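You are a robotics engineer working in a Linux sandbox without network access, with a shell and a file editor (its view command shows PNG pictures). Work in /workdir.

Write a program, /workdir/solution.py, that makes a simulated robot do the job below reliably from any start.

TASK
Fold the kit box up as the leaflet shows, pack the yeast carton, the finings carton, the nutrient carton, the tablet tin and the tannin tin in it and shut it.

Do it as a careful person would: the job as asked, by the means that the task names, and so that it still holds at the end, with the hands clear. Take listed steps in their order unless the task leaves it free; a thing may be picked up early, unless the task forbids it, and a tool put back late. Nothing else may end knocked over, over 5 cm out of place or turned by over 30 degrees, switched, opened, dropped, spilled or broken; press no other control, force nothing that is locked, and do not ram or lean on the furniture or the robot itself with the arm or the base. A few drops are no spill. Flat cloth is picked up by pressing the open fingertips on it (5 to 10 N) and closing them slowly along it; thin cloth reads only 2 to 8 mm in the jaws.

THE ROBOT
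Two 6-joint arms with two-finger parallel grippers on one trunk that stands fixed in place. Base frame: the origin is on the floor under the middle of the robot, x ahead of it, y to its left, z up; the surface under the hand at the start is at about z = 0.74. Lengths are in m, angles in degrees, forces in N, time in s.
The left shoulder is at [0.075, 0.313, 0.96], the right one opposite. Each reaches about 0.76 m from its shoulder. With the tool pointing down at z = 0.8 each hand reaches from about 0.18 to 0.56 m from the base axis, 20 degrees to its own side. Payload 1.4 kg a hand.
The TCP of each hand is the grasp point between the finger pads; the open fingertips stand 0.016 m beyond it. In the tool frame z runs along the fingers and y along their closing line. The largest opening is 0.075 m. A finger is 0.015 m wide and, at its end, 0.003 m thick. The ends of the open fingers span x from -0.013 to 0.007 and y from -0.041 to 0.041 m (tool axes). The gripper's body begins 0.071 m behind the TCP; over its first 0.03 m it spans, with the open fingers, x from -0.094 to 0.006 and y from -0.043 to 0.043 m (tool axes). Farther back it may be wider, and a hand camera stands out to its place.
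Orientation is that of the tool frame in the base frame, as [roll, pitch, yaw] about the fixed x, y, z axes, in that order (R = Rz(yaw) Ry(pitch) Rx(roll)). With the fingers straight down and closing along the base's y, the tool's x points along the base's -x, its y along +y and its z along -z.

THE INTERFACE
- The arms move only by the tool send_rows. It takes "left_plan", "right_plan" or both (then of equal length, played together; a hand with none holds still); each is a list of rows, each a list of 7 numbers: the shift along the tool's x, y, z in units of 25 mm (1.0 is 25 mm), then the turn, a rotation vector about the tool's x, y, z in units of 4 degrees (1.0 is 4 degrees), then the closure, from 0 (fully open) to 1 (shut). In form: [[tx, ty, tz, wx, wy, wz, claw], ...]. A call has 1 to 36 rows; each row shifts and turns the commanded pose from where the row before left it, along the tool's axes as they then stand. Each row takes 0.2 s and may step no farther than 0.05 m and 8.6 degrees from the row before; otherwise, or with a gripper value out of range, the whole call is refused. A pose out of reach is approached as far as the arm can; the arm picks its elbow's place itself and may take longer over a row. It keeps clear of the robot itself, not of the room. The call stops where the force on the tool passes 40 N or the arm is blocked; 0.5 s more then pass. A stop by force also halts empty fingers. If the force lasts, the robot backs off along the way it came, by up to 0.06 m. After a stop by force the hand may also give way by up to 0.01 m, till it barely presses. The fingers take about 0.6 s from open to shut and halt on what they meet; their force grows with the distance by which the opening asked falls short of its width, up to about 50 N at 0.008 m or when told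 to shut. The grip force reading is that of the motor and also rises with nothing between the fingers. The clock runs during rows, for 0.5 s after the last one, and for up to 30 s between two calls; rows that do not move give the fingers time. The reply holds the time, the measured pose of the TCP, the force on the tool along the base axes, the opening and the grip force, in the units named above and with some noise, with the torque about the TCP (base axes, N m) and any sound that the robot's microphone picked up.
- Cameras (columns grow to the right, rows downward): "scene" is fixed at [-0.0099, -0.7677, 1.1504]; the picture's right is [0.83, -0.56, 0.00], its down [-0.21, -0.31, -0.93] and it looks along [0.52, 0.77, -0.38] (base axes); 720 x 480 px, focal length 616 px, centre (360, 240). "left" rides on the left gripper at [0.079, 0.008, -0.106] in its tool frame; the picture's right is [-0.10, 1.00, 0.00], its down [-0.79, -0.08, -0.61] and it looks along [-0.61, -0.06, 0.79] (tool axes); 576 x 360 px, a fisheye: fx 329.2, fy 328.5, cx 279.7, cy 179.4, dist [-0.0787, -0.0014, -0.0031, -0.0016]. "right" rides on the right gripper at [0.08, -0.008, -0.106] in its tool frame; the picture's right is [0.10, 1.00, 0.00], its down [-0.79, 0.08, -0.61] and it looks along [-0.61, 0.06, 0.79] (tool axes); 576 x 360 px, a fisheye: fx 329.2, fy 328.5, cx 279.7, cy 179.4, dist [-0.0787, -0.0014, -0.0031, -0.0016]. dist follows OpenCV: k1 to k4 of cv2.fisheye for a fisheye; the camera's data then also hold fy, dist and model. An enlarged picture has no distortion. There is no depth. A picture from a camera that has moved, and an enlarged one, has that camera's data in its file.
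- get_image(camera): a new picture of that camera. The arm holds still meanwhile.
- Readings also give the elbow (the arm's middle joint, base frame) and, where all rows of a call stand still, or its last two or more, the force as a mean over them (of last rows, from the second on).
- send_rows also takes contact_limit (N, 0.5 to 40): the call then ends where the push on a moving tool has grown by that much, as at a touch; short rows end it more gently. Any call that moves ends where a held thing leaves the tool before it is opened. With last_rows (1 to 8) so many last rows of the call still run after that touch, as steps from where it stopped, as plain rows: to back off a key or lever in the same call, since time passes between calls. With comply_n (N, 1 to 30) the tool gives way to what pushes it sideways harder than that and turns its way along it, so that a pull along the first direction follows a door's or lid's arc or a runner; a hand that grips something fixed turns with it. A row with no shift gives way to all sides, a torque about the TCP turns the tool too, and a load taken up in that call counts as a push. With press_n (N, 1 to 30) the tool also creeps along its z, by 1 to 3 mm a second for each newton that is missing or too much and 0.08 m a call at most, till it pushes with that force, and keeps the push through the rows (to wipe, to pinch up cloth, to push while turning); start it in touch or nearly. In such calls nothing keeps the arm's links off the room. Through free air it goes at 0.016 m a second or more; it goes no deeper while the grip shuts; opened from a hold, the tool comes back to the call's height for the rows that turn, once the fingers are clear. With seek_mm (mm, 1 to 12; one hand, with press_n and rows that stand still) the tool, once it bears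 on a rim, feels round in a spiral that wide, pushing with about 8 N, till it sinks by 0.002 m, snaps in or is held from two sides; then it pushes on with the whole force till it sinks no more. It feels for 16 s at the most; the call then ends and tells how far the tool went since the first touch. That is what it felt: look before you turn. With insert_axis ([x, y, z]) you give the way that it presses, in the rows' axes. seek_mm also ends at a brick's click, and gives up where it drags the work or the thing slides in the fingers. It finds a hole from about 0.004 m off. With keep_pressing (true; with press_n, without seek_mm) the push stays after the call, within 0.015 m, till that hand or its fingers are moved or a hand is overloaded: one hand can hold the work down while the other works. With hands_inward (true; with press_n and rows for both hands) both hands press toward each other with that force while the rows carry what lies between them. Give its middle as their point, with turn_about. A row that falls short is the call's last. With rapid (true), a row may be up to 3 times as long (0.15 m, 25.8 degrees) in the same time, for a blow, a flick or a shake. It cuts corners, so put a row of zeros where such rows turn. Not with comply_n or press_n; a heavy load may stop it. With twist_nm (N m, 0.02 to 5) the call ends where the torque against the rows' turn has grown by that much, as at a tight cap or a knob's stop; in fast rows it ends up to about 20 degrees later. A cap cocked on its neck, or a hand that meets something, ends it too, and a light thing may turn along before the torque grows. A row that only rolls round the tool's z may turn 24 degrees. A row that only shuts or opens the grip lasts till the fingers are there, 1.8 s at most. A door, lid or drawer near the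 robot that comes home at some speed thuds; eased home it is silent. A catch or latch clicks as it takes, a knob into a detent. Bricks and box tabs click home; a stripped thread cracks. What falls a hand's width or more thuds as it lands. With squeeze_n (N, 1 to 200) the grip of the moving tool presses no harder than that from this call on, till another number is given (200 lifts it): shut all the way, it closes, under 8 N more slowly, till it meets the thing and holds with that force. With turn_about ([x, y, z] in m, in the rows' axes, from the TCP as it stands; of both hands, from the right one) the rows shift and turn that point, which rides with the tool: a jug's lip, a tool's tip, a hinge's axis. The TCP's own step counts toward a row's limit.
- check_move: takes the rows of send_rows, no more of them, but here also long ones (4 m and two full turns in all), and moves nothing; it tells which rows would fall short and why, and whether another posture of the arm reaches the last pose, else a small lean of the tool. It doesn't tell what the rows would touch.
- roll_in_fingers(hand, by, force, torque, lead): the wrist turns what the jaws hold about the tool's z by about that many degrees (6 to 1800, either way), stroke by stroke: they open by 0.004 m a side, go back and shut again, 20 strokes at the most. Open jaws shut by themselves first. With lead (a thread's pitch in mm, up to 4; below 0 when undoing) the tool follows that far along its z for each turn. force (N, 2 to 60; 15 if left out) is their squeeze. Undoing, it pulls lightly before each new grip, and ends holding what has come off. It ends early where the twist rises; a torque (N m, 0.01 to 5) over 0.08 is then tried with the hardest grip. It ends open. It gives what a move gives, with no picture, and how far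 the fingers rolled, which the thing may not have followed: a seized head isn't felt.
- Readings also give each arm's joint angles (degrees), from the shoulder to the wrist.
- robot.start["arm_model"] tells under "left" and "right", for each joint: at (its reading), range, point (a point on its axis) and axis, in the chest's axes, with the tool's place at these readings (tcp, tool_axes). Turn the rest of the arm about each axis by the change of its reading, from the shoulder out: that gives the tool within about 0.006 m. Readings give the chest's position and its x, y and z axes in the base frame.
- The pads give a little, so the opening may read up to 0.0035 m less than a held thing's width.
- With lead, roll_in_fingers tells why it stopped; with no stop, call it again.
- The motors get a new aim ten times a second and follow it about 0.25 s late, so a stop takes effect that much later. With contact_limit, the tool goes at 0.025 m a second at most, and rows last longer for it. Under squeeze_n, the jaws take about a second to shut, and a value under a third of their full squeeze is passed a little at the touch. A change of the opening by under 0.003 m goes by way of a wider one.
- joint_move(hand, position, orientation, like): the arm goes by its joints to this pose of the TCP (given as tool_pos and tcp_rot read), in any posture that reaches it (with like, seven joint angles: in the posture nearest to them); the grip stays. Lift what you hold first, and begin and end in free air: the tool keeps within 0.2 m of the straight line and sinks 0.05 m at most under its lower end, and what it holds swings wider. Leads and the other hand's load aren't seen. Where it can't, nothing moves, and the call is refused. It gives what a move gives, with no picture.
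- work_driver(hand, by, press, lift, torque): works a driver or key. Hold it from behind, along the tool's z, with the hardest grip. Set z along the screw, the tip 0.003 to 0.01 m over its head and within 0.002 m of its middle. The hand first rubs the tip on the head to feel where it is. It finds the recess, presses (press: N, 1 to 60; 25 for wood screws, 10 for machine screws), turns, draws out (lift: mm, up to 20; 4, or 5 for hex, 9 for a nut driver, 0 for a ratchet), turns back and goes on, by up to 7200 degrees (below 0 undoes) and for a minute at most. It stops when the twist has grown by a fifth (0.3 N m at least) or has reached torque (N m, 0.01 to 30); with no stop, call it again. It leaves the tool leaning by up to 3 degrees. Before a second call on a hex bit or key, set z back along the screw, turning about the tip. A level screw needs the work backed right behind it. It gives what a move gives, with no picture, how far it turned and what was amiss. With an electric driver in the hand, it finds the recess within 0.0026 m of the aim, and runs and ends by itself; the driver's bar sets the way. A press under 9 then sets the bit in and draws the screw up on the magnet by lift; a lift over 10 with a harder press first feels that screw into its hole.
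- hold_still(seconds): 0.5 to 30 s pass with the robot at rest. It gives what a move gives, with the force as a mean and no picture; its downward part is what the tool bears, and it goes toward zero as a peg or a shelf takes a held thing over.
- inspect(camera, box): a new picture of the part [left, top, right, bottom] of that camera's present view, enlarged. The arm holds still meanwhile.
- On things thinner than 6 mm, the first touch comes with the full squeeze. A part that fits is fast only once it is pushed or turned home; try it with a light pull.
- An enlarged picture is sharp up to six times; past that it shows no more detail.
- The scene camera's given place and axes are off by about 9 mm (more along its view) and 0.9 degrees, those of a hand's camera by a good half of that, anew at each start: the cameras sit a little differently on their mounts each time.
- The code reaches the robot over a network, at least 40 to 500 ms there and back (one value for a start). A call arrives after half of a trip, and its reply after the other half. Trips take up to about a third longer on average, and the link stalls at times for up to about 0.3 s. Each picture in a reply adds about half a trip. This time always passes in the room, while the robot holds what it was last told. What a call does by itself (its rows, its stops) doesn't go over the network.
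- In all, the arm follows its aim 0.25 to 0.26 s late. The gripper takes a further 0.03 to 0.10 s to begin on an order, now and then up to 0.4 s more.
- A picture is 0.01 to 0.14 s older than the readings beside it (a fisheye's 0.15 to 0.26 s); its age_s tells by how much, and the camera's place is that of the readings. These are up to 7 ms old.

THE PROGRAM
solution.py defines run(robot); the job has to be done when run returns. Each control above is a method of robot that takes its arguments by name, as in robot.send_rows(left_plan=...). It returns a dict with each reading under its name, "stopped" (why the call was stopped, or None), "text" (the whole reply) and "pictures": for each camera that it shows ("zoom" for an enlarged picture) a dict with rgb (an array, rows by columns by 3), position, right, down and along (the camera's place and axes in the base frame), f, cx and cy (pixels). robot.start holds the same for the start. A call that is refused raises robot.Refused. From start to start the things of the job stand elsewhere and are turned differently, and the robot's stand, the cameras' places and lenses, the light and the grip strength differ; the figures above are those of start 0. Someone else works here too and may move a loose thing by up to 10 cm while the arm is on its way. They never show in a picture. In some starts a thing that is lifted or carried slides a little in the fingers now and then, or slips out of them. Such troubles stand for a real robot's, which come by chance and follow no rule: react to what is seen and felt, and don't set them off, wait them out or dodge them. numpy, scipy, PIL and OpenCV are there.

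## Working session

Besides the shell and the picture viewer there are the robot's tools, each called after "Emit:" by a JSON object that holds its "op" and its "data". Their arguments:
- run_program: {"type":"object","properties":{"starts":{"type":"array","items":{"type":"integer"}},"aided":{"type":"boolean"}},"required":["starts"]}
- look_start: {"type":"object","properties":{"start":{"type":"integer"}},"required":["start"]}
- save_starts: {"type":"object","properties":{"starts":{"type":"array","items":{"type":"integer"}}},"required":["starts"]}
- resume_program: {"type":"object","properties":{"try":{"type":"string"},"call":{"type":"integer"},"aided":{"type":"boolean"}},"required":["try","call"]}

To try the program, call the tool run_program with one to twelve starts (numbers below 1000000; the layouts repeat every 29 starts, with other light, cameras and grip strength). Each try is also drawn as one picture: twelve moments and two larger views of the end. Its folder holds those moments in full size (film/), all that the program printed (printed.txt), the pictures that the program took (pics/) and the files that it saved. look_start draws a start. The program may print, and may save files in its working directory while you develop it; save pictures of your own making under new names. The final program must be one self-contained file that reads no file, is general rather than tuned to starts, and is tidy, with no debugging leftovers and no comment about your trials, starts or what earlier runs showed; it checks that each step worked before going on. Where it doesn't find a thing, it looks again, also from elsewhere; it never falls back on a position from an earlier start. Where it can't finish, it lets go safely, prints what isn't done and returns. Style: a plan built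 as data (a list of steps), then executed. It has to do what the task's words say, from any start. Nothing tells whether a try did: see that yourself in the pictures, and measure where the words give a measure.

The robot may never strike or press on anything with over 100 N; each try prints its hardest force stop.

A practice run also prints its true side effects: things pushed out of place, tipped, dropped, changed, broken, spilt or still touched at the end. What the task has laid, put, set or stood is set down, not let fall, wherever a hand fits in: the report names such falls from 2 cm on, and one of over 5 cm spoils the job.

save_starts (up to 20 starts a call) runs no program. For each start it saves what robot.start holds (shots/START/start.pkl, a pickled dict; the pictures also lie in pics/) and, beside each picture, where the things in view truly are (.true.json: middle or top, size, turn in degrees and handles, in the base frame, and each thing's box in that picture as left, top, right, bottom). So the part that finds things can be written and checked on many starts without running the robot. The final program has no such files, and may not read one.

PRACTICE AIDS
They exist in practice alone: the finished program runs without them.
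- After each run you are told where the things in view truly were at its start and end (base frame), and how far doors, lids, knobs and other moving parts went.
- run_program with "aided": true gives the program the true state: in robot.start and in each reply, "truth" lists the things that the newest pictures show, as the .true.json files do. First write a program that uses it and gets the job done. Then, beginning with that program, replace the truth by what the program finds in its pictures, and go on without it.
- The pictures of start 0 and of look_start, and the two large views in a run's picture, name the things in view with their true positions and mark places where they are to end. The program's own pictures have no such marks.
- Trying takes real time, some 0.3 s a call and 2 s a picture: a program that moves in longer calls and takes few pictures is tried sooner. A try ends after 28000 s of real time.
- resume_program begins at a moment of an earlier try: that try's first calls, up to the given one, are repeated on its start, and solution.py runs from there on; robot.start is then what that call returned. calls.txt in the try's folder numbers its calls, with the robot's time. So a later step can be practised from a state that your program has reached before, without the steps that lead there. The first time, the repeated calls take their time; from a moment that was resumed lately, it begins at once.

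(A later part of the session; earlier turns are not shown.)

```bash
cd /workdir; ls dev; wc -l dev/*.py; ls runs | tail -5
```

```text
an1.py
an10.py
an11.py
an12.py
an13.py
an14.py
an15.py
an16.py
an17.py
an18.py
an2.py
an3.py
an4.py
an5.py
an6.py
an7.py
an8.py
an9.py
arms.py
build.sh
cam0.py
ck.sh
data.py
dbg.py
exp1.py
exp10.py
exp11.py
exp12.py
exp13.py
exp14.py
exp15.py
exp16.py
exp17.py
exp18.py
exp19.py
exp2.py
exp20.py
exp21.py
exp22.py
exp23.py
exp24.py
exp3.py
exp4.py
exp5.py
exp6.py
exp7.py
exp8.py
exp9.py
flat0.py
fold0.py
kin.py
lib.py
mock.py
model.py
mont.py
pinch0.py
pinch1.py
room.py
state.py
state_cal12.py
steps.py
steps_v1.py
steps_v2.py
survey.py
t1.py
t2.py
t3.py
t4.py
t5.py
t_find.py
tr.sh
vision.py
    16 dev/an1.py
     9 dev/an10.py
    16 dev/an11.py
    12 dev/an12.py
     9 dev/an13.py
    12 dev/an14.py
    15 dev/an15.py
    20 dev/an16.py
    25 dev/an17.py
    16 dev/an18.py
     8 dev/an2.py
    13 dev/an3.py
    14 dev/an4.py
     9 dev/an5.py
    28 dev/an6.py
     7 dev/an7.py
    19 dev/an8.py
     9 dev/an9.py
   236 dev/arms.py
    19 dev/cam0.py
    37 dev/data.py
   109 dev/dbg.py
    39 dev/exp1.py
    21 dev/exp10.py
    20 dev/exp11.py
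     6 dev/exp12.py
    18 dev/exp13.py
     9 dev/exp14.py
    19 dev/exp15.py
    46 dev/exp16.py
    58 dev/exp17.py
    26 dev/exp18.py
    27 dev/exp19.py
    33 dev/exp2.py
     8 dev/exp20.py
    32 dev/exp21.py
    17 dev/exp22.py
    19 dev/exp23.py
    15 dev/exp24.py
    27 dev/exp3.py
    27 dev/exp4.py
    21 dev/exp5.py
    31 dev/exp6.py
    48 dev/exp7.py
    26 dev/exp8.py
    38 dev/exp9.py
    94 dev/flat0.py
   235 dev/fold0.py
   150 dev/kin.py
  1462 dev/lib.py
    31 dev/mock.py
    79 dev/model.py
    15 dev/mont.py
    19 dev/pinch0.py
    22 dev/pinch1.py
   100 dev/room.py
     1 dev/state.py
     1 dev/state_cal12.py
   558 dev/steps.py
   411 dev/steps_v1.py
   544 dev/steps_v2.py
   128 dev/survey.py
    14 dev/t1.py
    15 dev/t2.py
    16 dev/t3.py
     9 dev/t4.py
    23 dev/t5.py
    13 dev/t_find.py
   211 dev/vision.py
  5440 total
040_start12
041_start12
042_start12
043_start12
044_start12
```

```bash
cd /workdir/dev; cat steps.py
```

```text
# ---------------------------------------------------------------- ways of the hands at the box
def lifted(way, height):
    return Way(pose(position=height * UP) @ way.tool, way.opening)


class Crease:
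    """A crease in cross-section: the inner fingertip pins the parent panel, the outer one works the flap.

    pin is that fingertip's distance from the crease, tilt the hand's lean toward the parent.
    """

    def __init__(self, box, name, along, camera_side):
        self.frame, self.pin, self.level = box.frame(), 0.01, 0.0
        self.out = np.array([*PANELS[name][2], 0.0])
        across = np.abs(self.out[[1, 0, 2]])
        self.point = np.array([*PANELS[name][1], 0.0]) * np.abs(self.out) + along * across
        self.camera_side = camera_side * across

    def way(self, tilt, span, press=0.0, share=1.0, lift=0.0, pull=0.0, ask=None):
        """The hand with its jaws span apart; share of the press lies on the inner fingertip."""
        t = np.radians(tilt)
        closing, pointing = np.cos(t) * self.out + np.sin(t) * UP, np.sin(t) * self.out - np.cos(t) * UP
        tool = hand(self.point - self.pin * self.out + (CARD + self.level + lift) * UP + (span / 2 + 0.003) * closing,
                    pointing, self.camera_side)
        bearing = -np.sign(tool[:3, 1] @ closing) * (span / 2 + 0.002) * (2 * share - 1)
        return Way(self.frame @ tool, span if ask is None else ask,
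                   self.frame[:3, :3] @ (-press * UP - pull * self.out), [0, bearing, TIP])

    def sweeping(self, length, fold, lean):
        """Tilt and span at which the outer finger holds a raised flap at this angle."""
        angle = np.radians(fold)
        tilts = np.radians(np.linspace(0, lean, 50))
        t = tilts[max(0, np.sum(length * np.sin(angle - tilts) - self.pin * np.sin(tilts) > 0.011) - 1)]
        radius = min(length, self.pin * np.sin(t) / np.sin(angle - t)) if angle - t > np.pi / 2 else length
        return np.degrees(t), self.pin * np.cos(t) + radius * np.cos(angle - t) - 0.0015

    def measure(self, arm):
        """Pin, height and tilt that the hand has now."""
        tool = inv(self.frame) @ arm.tool()
        closing = tool[:3, 1] * np.sign(tool[:3, 1] @ self.out)
        corner = apply(tool, [0, 0, TIP]) - (arm.opening / 2 + 0.003) * closing
        return (self.point - corner) @ self.out, corner[2] - CARD, np.degrees(np.arcsin(closing[2]))


def hold_ways(box, point, away, lean, camera_side):
    """Shut fingertips on a point of the flat card, the hand leaning the way given (box frame)."""
    pointing = -np.sin(np.radians(lean)) * away - np.cos(np.radians(lean)) * UP
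    way = Way(box.frame() @ hand([*point, CARD + 0.002], pointing, camera_side * np.cross(away, UP)), 0.0)
    return [lifted(way, 0.05), way]


def ear_ways(box, name, camera_side, turns, lean, brief=False):
    """An open hand comes down over a standing ear and its outer finger sweeps the ear in.

    The hand turns with the ear between the two angles in turns, and leans along the box's y by lean.
    """
    side, opening = PANELS[name][0], 0.034
    outward, onward = np.array([*PANELS[side][2], 0.0]), np.array([*PANELS[name][2], 0.0])
    wall = about(*crease(side), min(box.angles[side] + 2, 87))
    slant = turn([-1, 0, 0], lean) @ turn(np.cross(UP, outward), 3)

    def way(fold, off=0.0, push=0.0, lift=0.0):
        yaw = slant @ turn(np.cross(outward, onward), np.clip(fold, *turns))
        tool = hand(np.zeros(3), yaw @ -UP, camera_side * yaw @ onward)
        finger = hand_points(tool, opening)
        radius, height = np.interp(fold, [0, 50, 125], [0.043, 0.038, 0.05]), np.interp(fold, [0, 50, 125], [0.016, 0.021, 0.015])
        finger = finger[(finger @ yaw @ UP < 0.033) & (finger @ yaw @ outward > 0)]
        frame = wall @ about(*crease(name), fold)
        normal, radial = frame[:3, 2], frame[:3, :3] @ onward
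        ahead = finger @ normal
        weight = np.exp((ahead - ahead.max()) / 0.004)
        aim = apply(frame, outward * 0.126 + onward * (EAR_Y + radius))
        tip = np.linalg.solve([normal, radial, UP], [aim @ normal - ahead.max() - off,
                                                     (aim - weight @ finger / weight.sum()) @ radial, height + lift])
        return Way(box.frame() @ pose(position=tip) @ tool, opening, box.frame()[:3, :3] @ normal * push)
    start = box.angles[name]
    if brief:
        return [way(start, 0.015, lift=0.05), way(start, 0.015), way(45), way(90), way(128), way(54, lift=0.05)]
    return ([way(start, 0.015, lift=0.05), way(start, 0.015), way(start, 0.005)]
            + [way(fold, 0.0, np.interp(fold - start, [0, 50], [0.5, 1.5])) for fold in np.linspace(start + 3, 127, 16)]
            + [way(127, 0.0, 1.5)] * 2
            + [way(fold, lift=lift) for fold, lift in ((110, 0.0), (92, 0.0), (74, 0.0), (58, 0.0), (54, 0.025), (54, 0.055))])


def wall_grip(box, name, along, camera_side, lean):
    """The way to hold a standing side wall from above."""
    outward = np.array([*PANELS[name][2], 0.0])
    tool = hand(outward * 0.124 + [0, along, CARD / 2], turn(UP, lean) @ -outward, [0, camera_side, 0])
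    return Way(box.panel(name) @ tool, 0.03)


class Front:
    """The front wall in cross-section: u runs outward from its crease, z up from it.

    The outer fingertip bears on the wall at radius; the hand is sent ahead of its goal by lead.
    """
    LEAN, OPEN = 45, 0.064

    def __init__(self, box, along, camera_side):
        self.frame, self.along, self.camera_side = box.frame(), along, camera_side
        self.radius, self.lead = 0.038, 0.0

    def way(self, tip, lean, opening, push=(0, 0), ask=None):
        """The hand, leaning outward, with the end of its outer finger's pad at tip (u, z)."""
        t = np.radians(lean)
        u, z = np.array(tip) - opening / 2 * np.array([np.cos(t), -np.sin(t)])
        tool = hand([self.along, -END_Y - u, z + CARD / 2], [0, np.sin(t), -np.cos(t)], [self.camera_side, 0, 0])
        return Way(self.frame @ tool, opening if ask is None else ask, self.frame[:3, :3] @ [0, -push[0], push[1]])

    def measure(self, arm):
        """The angle at which the outer finger holds the wall, and its tip's radius."""
        tool = inv(self.frame) @ arm.tool()
        pad = apply(tool, [[0, -np.sign(tool[1, 1]) * arm.opening / 2, TIP - s] for s in np.arange(0, 0.04, 0.001)])
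        u, z = -END_Y - pad[:, 1], pad[:, 2] - CARD / 2
        radius = np.hypot(u, z)
        return np.degrees(np.arctan2(z, u) + CARD / 2 / radius)[radius < max(0.056, radius[0] + 1e-6)].max(), radius[0]

    def raising(self, angle, rest):
        """The outer finger, under the wall's far edge, holds it at this angle."""
        a, t = np.radians(angle), np.radians(self.LEAN)
        radial, normal = np.array([np.cos(a), np.sin(a)]), np.array([-np.sin(a), np.cos(a)])
        tip = self.radius * radial if a + t > np.pi / 2 else 0.056 * radial - (0.056 - self.radius) * np.array([np.sin(t), np.cos(t)])
        tip = tip + (self.lead - CARD / 2) * normal
        force = 0.28 * np.clip((angle - rest) / 28, 0, 1) / np.interp(angle, [42, 50], [0.056, self.radius])
        return self.way((tip[0], max(tip[1], 0.0065)), self.LEAN, self.OPEN, force * normal)

    def nearing(self, rest):
        way = self.raising(rest, rest)
        return [Way(pose(position=self.frame[:3, :3] @ [0, -back, rise]) @ way.tool, way.opening)
                for back, rise in ((0.035, 0.075), (0.022, 0.02), (0.012, 0.0))]

    @staticmethod
    def upright(roll):
        """The wall is kept short of upright, or it would wedge the ears and the side walls."""
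        return np.interp(roll, [70, 90, 140, 175], [85, 82, 82, 87])

    def rolling(self, roll):
        """The inner finger has rolled the inner wall in by this angle."""
        r, top = np.radians(roll), np.radians(np.interp(roll, [125, 180], [0, 70]))
        touch = (np.array([0, WALL]) + 0.0065 * np.array([-np.sin(top), np.cos(top)]) + CARD / 2 * np.array([np.cos(r), np.sin(r)])
                 + np.interp(roll, [125, 165], [0.032, 0.026]) * np.array([-np.sin(r), np.cos(r)]))
        height, across = min(self.radius, touch[1]), CARD / 2 - touch[0]
        lean, short = min(np.degrees(np.arctan2(touch[1] - height, across)), self.LEAN), 90 - self.upright(roll)
        force = np.interp(roll, [75, 105, 135, 165], [-6.5, -3.5, -3, -1]), np.interp(roll, [75, 115, 135, 170], [0, -7, -12, -12])
        return self.way((CARD / 2 + height * np.sin(np.radians(short)) - self.lead, height), lean + short,
                        np.hypot(across, touch[1] - height), force)


FLAPS = {'side+': (0.0485, (0.0, -0.025, 0.025)), 'side-': (0.0485, (0.0, -0.025, 0.025)),
         'wing+': (0.04, (0.222, 0.205)), 'wing-': (0.04, (0.222, 0.205)),
         'flap': (0.04, (0.0, -0.03, 0.03)), 'inner': (0.0478, (0.0,)), 'front': (0.057, (0.0,))}


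# ---------------------------------------------------------------- the work
GOOD = 0.15      # ease beyond this is of no use


class Option:
    """One way for an arm to do a piece of work, as a few of its poses."""

    def __init__(self, arm, ways, box, touch=(), cost=0.0, **how):
        self.arm, self.ways, self.cost, self.how = arm, ways, cost, how
        self.cap = GOOD
        self.keep_off(panel_slabs(box, touch))

    def keep_off(self, slabs):
        points = Room.postures(self.arm, self.ways)[1]
        self.cap = min([self.cap] + [10 * (slab.distance(points) - GIRTH).min() + 0.02 for slab in slabs])

    def rate(self, room, motions=np.eye(4)[None]):
        return np.minimum(room.ease(self.arm, self.ways, motions), self.cap) - self.cost


class Job:
    def __init__(self, robot, mover, box):
        self.robot, self.mover, self.box, self.room = robot, mover, box, Room()
        self.left, self.right = mover.arms['left'], mover.arms['right']
        self.arms = (self.right, self.left)

    # ---- getting about
    def other(self, arm):
        return self.right if arm is self.left else self.left

    def cloud(self, arm):
        return self.room.postures(arm, [Way(arm.tool(), arm.opening)])[1]

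    def travel(self, arm, way):
        """Up, over and down to a way in free air, by the lowest route that is clear."""
        mover, here, other = self.mover, self.mover.here(arm), self.cloud(self.other(arm))
        slabs, routes = panel_slabs(self.box), []
        for clear in (0.05, 0.085, 0.12, 0.16, 0.2, 0.24):
            ends = [lifted(w, max(0.0, self.box.table + clear - hand_points(w.tool, w.opening)[:, 2].min())) for w in (here, way)]
            first, last = (arm.solve(w.tool, seed_for(arm, w.tool))[0] for w in ends)
            route = [Way(arm.chain.forward(first + (last - first) * s), way.opening) for s in np.linspace(0.04, 0.96, 16)]
            points = self.room.postures(arm, route)[1]
            ease = min([0.1, self.room.ease(arm, route)[0] + 0.03, self.room.apart(points, other),
                        10 * (points[..., 2].min() - self.box.table - 0.02)]
                       + [10 * (slab.distance(points) - GIRTH).min() - 0.08 for slab in slabs])
            routes.append((ease - 0.3 * clear, first, last))
            if ease > 0.06:
                break
        _, first, last = max(routes, key=lambda route: route[0])
        if gap(here.tool, arm.chain.forward(first))[0] > 0.003:
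            mover.line(arm, Way(arm.chain.forward(first), here.opening), free=True)
        mover.swing(arm, last, way.opening)
        if gap(way.tool, arm.chain.forward(last))[0] > 0.002:
            mover.line(arm, way, 0.012, free=True)

    def park(self, arm):
        """Draw the arm up and aside."""
        way = Way(hand([0.29, 0.5 if arm is self.left else -0.52, self.box.table + 0.18], -UP, [-1, 0, 0]), arm.asked)
        if gap(way.tool, arm.tool())[0] > 0.03:
            self.travel(arm, way)

    def make_way(self, option):
        """Park the other arm if it is in this option's way."""
        other = self.other(option.arm)
        if self.room.apart(self.room.postures(option.arm, option.ways)[1], self.cloud(other)) < 0.7:
            self.park(other)

    def best(self, options):
        return max(options, key=lambda option: option.rate(self.room)[0])

    def best_pair(self, holds, works):
        """The hold and the work, for one arm each, that go best together."""
        rates = {option: option.rate(self.room)[0] for option in holds + works}
        clouds = {option: self.room.postures(option.arm, option.ways[-1:] if option in holds else option.ways)[1] for option in rates}
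        best = (-np.inf, None, None)
        for hold, work in sorted(((h, w) for h in holds for w in works if h.arm is not w.arm), key=lambda p: -min(rates[p[0]], rates[p[1]])):
            least, both = min(rates[hold], rates[work]), 0.05 * (rates[hold] + rates[work])
            if least + both > best[0]:
                score = min(least, self.room.apart(clouds[hold], clouds[work]) - hold.cost - work.cost) + both
                best = max(best, (score, hold, work), key=lambda pair: pair[0])
        return best

    # ---- moving the box to where the arms work well
    def motions(self):
        """Shifts and turns of the box that keep it on the free table, and what each costs."""
        centre, points = self.box.frame()[:3, 3], footprint(self.box)
        steps = np.array(list(itertools.product(np.arange(-0.14, 0.15, 0.02), np.arange(-0.12, 0.25, 0.03), range(-40, 41, 10))))
        turns = Rotation.from_euler('z', steps[:, 2:], degrees=True).as_matrix()
        motions = np.tile(np.eye(4), (len(steps), 1, 1))
        motions[:, :3, :3], motions[:, :3, 3] = turns, centre + steps * [1, 1, 0] - turns @ centre
        moved = points @ turns.transpose(0, 2, 1) + motions[:, None, :3, 3]
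        now, end = self.room.margin(points).min(), self.room.margin(moved).min(1)
        fits = (end >= min(now, 0.015)) & (self.room.margin((moved + points) / 2).min(1) >= min(now, 0.01) - 0.005)
        length = np.linalg.norm(steps * [1, 1, 0.002], axis=1)
        cost = np.where(length > 1e-6, 0.03 + 0.2 * length, 0.0) + 2 * np.maximum(0, 0.035 - end)
        return motions[fits], cost[fits]

    def arrange(self, *choices):
        """Slide the box to where one of the choices goes best; each is a list of needs, each need a list of options."""
        def rate(motions):
            return np.max([np.min([np.max([option.rate(self.room, motions) for option in need], 0) for need in needs], 0)
                           for needs in choices], 0)
        grips = [Option(arm, [lifted(way, 0.04), way], self.box, (name,), abs(lean) / 1000)
                 for name in ('side+', 'side-') if self.box.angles[name] > 50 for arm in self.arms
                 for way, lean in [(wall_grip(self.box, name, 0.0, side, lean), lean) for side in (1, -1) for lean in (0, -30, 30)]]
        if not grips or rate(np.eye(4)[None])[0] > 0.09 and self.room.margin(footprint(self.box)).min() > 0.015:
            return False
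        motions, cost = self.motions()
< truncated lines 264-300 >
...1, -1), (49, 42, 35)):
            c = Crease(self.box, name, along, side)
            ways = [c.way(0, 0.06, lift=0.045), c.way(-6, 0.06), c.way(lean + 2, 0.045), c.way(lean, 0.003)]
            if name == 'front':
                c.pin = -0.002
                ways = [c.way(0, FULL_OPENING, lift=0.06), c.way(-6, 0.06), c.way(lean + 2, 0.057)]
            elif self.folded(name) > 66:
                c.pin = 0.04
                ways[2:] = [c.way(lean + 2, 0.045), c.way(lean, 0.015)]
            touch = (name, 'top', 'inner', 'front ear+', 'front ear-') if name in ('front', 'inner') else (name,)
            options.append(Option(arm, ways, self.box, touch, (49 - lean) / 140 + abs(along - FLAPS[name][1][0]) / 3, crease=c, lean=lean))
        return options

    def squeeze(self, arm, way, force):
        """Close the jaws; card that yields ends the call early, so go on till they rest."""
        for _ in range(3):
            if not self.mover.follow(arm, [way], rest=6, squeeze_n=force):
                return

    def stroke(self, arm, name, crease, lean, attempt):
        """Grip a flap between its edge and its crease, and lean the hand toward the parent panel."""
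        mover, length, rest = self.mover, FLAPS[name][0], self.folded(name)
        flat, reach = rest < 20, length * np.cos(np.radians(rest))
        crease.frame, crease.level, crease.pin = self.box.frame(), 0.0, 0.009
        wide = reach + crease.pin + 0.008 + min(rest, 30) / 10000
        if name == 'front':
            crease.pin, wide = -0.002, FULL_OPENING
            mover.line(arm, crease.way(-2.8, wide, lift=0.03), free=True)
            crease.pin = 0.007
        mover.line(arm, crease.way(-2.8, wide, lift=0.007), 0.006, free=True)
        mover.trim(arm)
        mover.follow(arm, [crease.way(-2.8, wide, lift=0.003), crease.way(-2.8, wide, lift=0.001)]
                     + [crease.way(-2.8, wide, force, 0.4) for force in (3, 3, 6, 12)])
        press, share = (21, 0.45) if flat else (14, 0.7)
        crease.pin, crease.level, tilt = crease.measure(arm)
        arm.rebase(crease.way(tilt, wide))
        mover.follow(arm, [crease.way(tilt, wide, press, share)])
        crease.pin, ask = 0.003, reach - 0.007 if rest < 25 else reach - 0.01
        self.squeeze(arm, crease.way(tilt, reach - 0.002, press, share, pull=2 * flat, ask=ask), 20)
        while flat and arm.opening > reach + 0.001 and share > 0.2:
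            share -= 0.16
            mover.follow(arm, [crease.way(tilt, reach - 0.002, press, share, ask=ask)], rest=3)
        crease.pin, span = crease.measure(arm)[0], arm.opening
        leaned = 0
        if not flat or span > reach - 0.0055:
            mover.follow(arm, [crease.way(tilt, span, press, 0.8, pull=2 * flat, ask=ask)]
                         + [crease.way(tilt + t, span, press - t * (press - 10) / 50, 1, pull=2 * flat, ask=ask)
                            for t in np.linspace(2, lean + 3, 10)])
            leaned = lean
        crease.pin = crease.measure(arm)[0]
        while rest > 17 and name != 'front' and arm.opening > 0.005:
            span, ask = arm.opening, max(0.0, min(ask - 0.004, arm.opening - 0.012))
            crease.pin += 0.001
            self.squeeze(arm, crease.way(lean + 1, max(0.003, ask + 0.003), 9, ask=ask), 30)
            if arm.opening > span - 0.004:
                break
        shut = arm.opening < 0.006
        crease.pin, span = crease.measure(arm)[0], arm.opening
        back = -6 if shut else max(0.0, leaned - 22 - rest / 3)
        mover.follow(arm, [crease.way(t, span, 6, ask=ask) for t in np.linspace(leaned, back, 7)])
        crease.pin, wide = crease.measure(arm)[0], span + 0.024
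        crease.pin += 0.008
        mover.follow(arm, [crease.way(back, span + (wide - span) * s, lift=lift, ask=min(wide, FULL_OPENING))
                           for s, lift in ((0.4, 0.002), (1, 0.006), (1, 0.012))]
                     + [crease.way(back * (1 - s), wide, lift=0.012 + 0.036 * s, ask=min(wide, FULL_OPENING)) for s in (0.25, 0.5, 0.75, 1)])

    def overfold(self, arm, name, crease, lean):
        """Pin the parent panel well inside the crease and close the jaws, so that the flap goes far past upright."""
        mover, length, rest = self.mover, FLAPS[name][0], self.folded(name)
        crease.frame, crease.level, crease.pin = self.box.frame(), 0.0, 0.85 * length
        tilt = crease.sweeping(length, rest, lean)[0] - 8
        crease.pin = min(crease.pin, (0.072 - length * np.cos(np.radians(rest - tilt))) / np.cos(np.radians(tilt)))
        mover.line(arm, crease.way(0, FULL_OPENING, lift=0.06), free=True)
        mover.follow(arm, [crease.way(tilt * s, FULL_OPENING, lift=0.006 + 0.054 * (1 - s)) for s in np.linspace(0.15, 1, 7)], free=True)
        mover.follow(arm, [crease.way(tilt, FULL_OPENING, lift=0.002)] + [crease.way(tilt, FULL_OPENING, force) for force in (3, 8, 14)])
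        crease.pin = crease.measure(arm)[0]
        folds = np.linspace(rest + 5, 165, 9)
        ways = [crease.way(*crease.sweeping(length, fold, lean), np.interp(fold, [110, 150], [14, 24])) for fold in folds]
        mover.follow(arm, ways[:5], squeeze_n=25)
        self.squeeze(arm, ways[6], 25)
        self.squeeze(arm, ways[8], 25)
        crease.pin = crease.measure(arm)[0]
        mover.follow(arm, [crease.way(t, span, 5) for t, span in
                           [crease.sweeping(length, fold, lean) for fold in (135, 115, 95)] + [(25, FULL_OPENING), (15, FULL_OPENING)]]
                     + [crease.way(15 * (1 - s), FULL_OPENING, lift=0.06 * s) for s in (0.1, 0.25, 0.5, 0.75, 1)])

    def folded(self, name):
        return self.box.angles[name] + (self.box.angles['top'] if name == 'inner' else 0)

    def fold_flap(self, name, least=78):
        crease = None
        for attempt in range(14):
            if self.folded(name) > least:
                return True
            if self.arrange([self.flap_options(name)]) or crease is None or attempt % 3 == 0:
                option = self.best(self.flap_options(name))
                arm, crease = option.arm, option.how['crease']
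                self.robot.say(name, arm.side, option.how['lean'], option.rate(self.room), crease.point * 1000, crease.camera_side)
                self.make_way(option)
                self.travel(arm, option.ways[0])
                self.locate(arm)
            if self.folded(name) > 66:
                self.overfold(arm, name, crease, option.how['lean'])
                least -= 4
            else:
                self.stroke(arm, name, crease, option.how['lean'], attempt)
            self.locate(arm)
        return False

    # ---- work for two hands
    def own_side(self, arm):
        """The way along the box's y toward this arm's side."""
        return (1 if arm is self.left else -1) * np.sign(np.cos(self.box.place[2]))

    def hold_options(self, points, leans=(30, 45)):
        options = []
        for arm, point, lean, swing, side in itertools.product(self.arms, points, leans, (0, 35, -20), (1, -1)):
            away = turn(UP, swing if arm is self.left else -swing) @ [0, self.own_side(arm), 0]
            cost = lean / 5000 + 0.15 * (abs(point[1]) > END_Y)
            options.append(Option(arm, hold_ways(self.box, point, away, lean, side), self.box, cost=cost))
        return options

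    def hold_down(self, hold, force, above=0.012):
        """Press the shut fingertips on the flat card."""
        def at(lift, press=0.0):
            return Way(lifted(hold.ways[-1], lift).tool, 0.0, [0, 0, -press])
        arm = hold.arm
        self.make_way(hold)
        self.travel(arm, at(above))
        self.mover.follow(arm, [at(lift) for lift in np.arange(above - 0.006, 0.004, -0.006)] + [at(0.002), at(0, 3), at(0, 3), at(0, force / 2), at(0, force)], rest=2)
        if abs(arm.force[2] - force) > 3:
            self.mover.follow(arm, [at(0, 2 * force - arm.force[2])], rest=2)

    def let_up(self, arm):
        here = arm.tool()
        away = unit(UP - here[:3, 2])
        self.mover.follow(arm, [Way(pose(position=away * lift) @ here, arm.asked) for lift in (0.004, 0.012, 0.03, 0.05, 0.07)])

    def tipping_options(self, name):
        """Hold a flat side wall down, and lift the blank by the other one."""
        near = 'side+' if name == 'side-' else 'side-'
        point, axis = crease(name)
        motions = [self.box.frame() @ about(point, axis, -angle) @ inv(self.box.frame()) for angle in (0, 22, 43)]
        tipped = [Slab(motions[-1] @ slab.frame, slab.low, slab.high) for slab in panel_slabs(self.box, (name,), low=True)
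                  if abs(slab.low[0] + slab.high[0]) < 0.1 or slab.low[0] * point[0] < 0]
        holds = self.hold_options([(point[0] * 1.33, y) for y in (0, -0.03, 0.03)], (5, 25, 40))
        for hold in holds:
            hold.keep_off(tipped)
        lifts = []
        for arm, along, side, lean in itertools.product(self.arms, (0, -0.035, 0.035), (1, -1), (0, -30, 30)):
            way = wall_grip(self.box, near, along, side, lean)
            lifts.append(Option(arm, [lifted(way, 0.04)] + [Way(motion @ way.tool, 0.03) for motion in motions], self.box,
                                (near,), abs(lean) / 1000, motion=lambda angle: self.box.frame() @ about(point, axis, -angle) @ inv(self.box.frame())))
        return holds, lifts

    def tip_blank(self, name):
        mover = self.mover
        for _ in range(3):
            if self.box.angles[name] > 8:
                return True
            self.arrange(*[[[o for o in part if o.arm is owner] for part, owner in zip(self.tipping_options(name), pair)]
                           for pair in (self.arms, self.arms[::-1])])
            score, hold, lift = self.best_pair(*self.tipping_options(name))
            arm, way = lift.arm, lift.ways[1]
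            self.robot.say('tip', arm.side, score, hold.rate(self.room), lift.rate(self.room))
            self.hold_down(hold, 18)
            self.take_wall(lift)
            ways = [Way(lift.how['motion'](angle) @ way.tool, 0.0) for angle in np.linspace(0, 45, 16)]
            mover.follow(arm, ways[1:], rest=2)
            mover.follow(arm, ways[:6:-1])
            self.let_up(hold.arm)
            mover.follow(arm, ways[6::-1], rest=2)
            self.leave_wall(arm, way)
            self.locate(arm)
        return False

    def ear_options(self, name):
        options = []
        for arm, side, turns, lean in itertools.product(self.arms, (1, -1), ((0, 90), (25, 90), (0, 55), (25, 55)), (0, 20)):
            how = (side, turns, lean * self.own_side(arm))
            options.append(Option(arm, ear_ways(self.box, name, *how, True), self.box, (name, PANELS[name][0]),
                                  turns[0] / 1200 + (90 - turns[1]) / 2000 + lean / 1500, how=how))
        return options

    def turn_ear(self, name):
        """One hand holds the blank down, the other sweeps the ear in."""
        points = [(0, y) for y in (-0.165, -0.11, -0.055, -0.025, 0.0, 0.025, 0.055, 0.11, 0.17)]
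        for _ in range(3):
            if self.box.angles[name] > 62:
                return True
            self.arrange([self.ear_options(name)])
            score, hold, work = self.best_pair(self.hold_options(points), self.ear_options(name))
            arm = work.arm
            self.robot.say(name, arm.side, score, work.how['how'], apply(inv(self.box.frame()) @ hold.ways[-1].tool, [0, 0, TIP]) * 1000)
            self.hold_down(hold, 18)
            self.travel(arm, work.ways[0])
            self.locate(arm)
            ways = ear_ways(self.box, name, *work.how['how'])
            self.mover.line(arm, ways[1], 0.012, free=True)
            self.mover.follow(arm, ways[2:8])
            self.mover.follow(arm, ways[8:-6])
            self.mover.follow(arm, ways[-6:])
            self.let_up(hold.arm)
            self.locate(arm)
        return self.box.angles[name] > 58

    def front_holds(self):
        return [hold for hold in self.hold_options([(0, y) for y in (-0.015, 0.005, 0.025)])
                if self.own_side(hold.arm) > 0]

    def roll_options(self):
        options, rest = [], max(20, self.box.angles['front'])
        for arm, side, along in itertools.product(self.arms, (1, -1), (0.0, -0.025, 0.025)):
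            if self.own_side(arm) < 0:
                front = Front(self.box, along, side)
                ways = front.nearing(rest)[::2] + [front.raising(85, rest)] + [front.rolling(roll) for roll in (70, 120, 175)]
                options.append(Option(arm, ways, self.box, ('inner', 'top', 'front', 'front ear+', 'front ear-'), abs(along), front=front))
        return options

    def roll_front(self):
        mover = self.mover
        self.arrange([self.front_holds(), self.roll_options()])
        score, hold, work = self.best_pair(self.front_holds(), self.roll_options())
        worker, front = work.arm, work.how['front']
        self.robot.say('front', score, front.along, front.camera_side)
        self.hold_down(hold, 20)
        self.travel(worker, work.ways[0])
        self.locate(worker)
        front.frame, rest = self.box.frame(), self.box.angles['front']

        def steer(goal):
            angle, radius = front.measure(worker)
            front.lead = np.clip(front.lead + np.radians(goal - angle) * (0.022 if angle < goal else 0.04), -0.03, 0.02)
            self.robot.say('   goal', goal, 'est', angle, 'r', radius * 1000, 'lead', front.lead * 1000)
            return angle, radius
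        for way in front.nearing(rest)[1:]:
            mover.line(worker, way, 0.01, free=True)
        angle = rest
        for goal in [a for a in (48, 62, 72, 80, 85) if a > rest + 5]:
            mover.follow(worker, [front.raising(a, rest) for a in np.linspace(angle, goal, int((goal - angle) / 4) + 2)[1:]])
            angle, radius = goal, steer(goal)[1]
        front.radius = radius
        for roll in (66, 76, 88, 100, 112, 124, 136, 148, 160, 172):
            for _ in range(3):
                way = front.rolling(roll)
                steps = between(mover.here(worker), way, 0.006, 4)
                mover.follow(worker, [Way(step.tool, opening, way.force) for step, opening in
                                      zip(steps + steps[-1:], [worker.asked] + [step.opening for step in steps])], squeeze_n=45)
                if steer(front.upright(roll))[0] < front.upright(roll) + 3.5:
                    break
            if roll in (112, 148):
                self.robot.get_image(camera=hold.arm.side)
        self.squeeze(worker, front.way((0.003 - front.lead, 0.024), 3, 0.009, (-1, -10), ask=0.0), 45)
        self.squeeze(worker, front.way((0.003 - front.lead, 0.020), 2, 0.009, (-1, -20), ask=0.0), 45)
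        self.robot.get_image(camera=worker.side); self.robot.get_image(camera=hold.arm.side)
        mover.follow(worker, [front.way((0.012, 0.024), 0, 0.03)], rest=4)
        mover.line(worker, front.way((0.012, 0.09), 0, 0.03), free=True)
        self.let_up(hold.arm)
        self.locate(worker)
```

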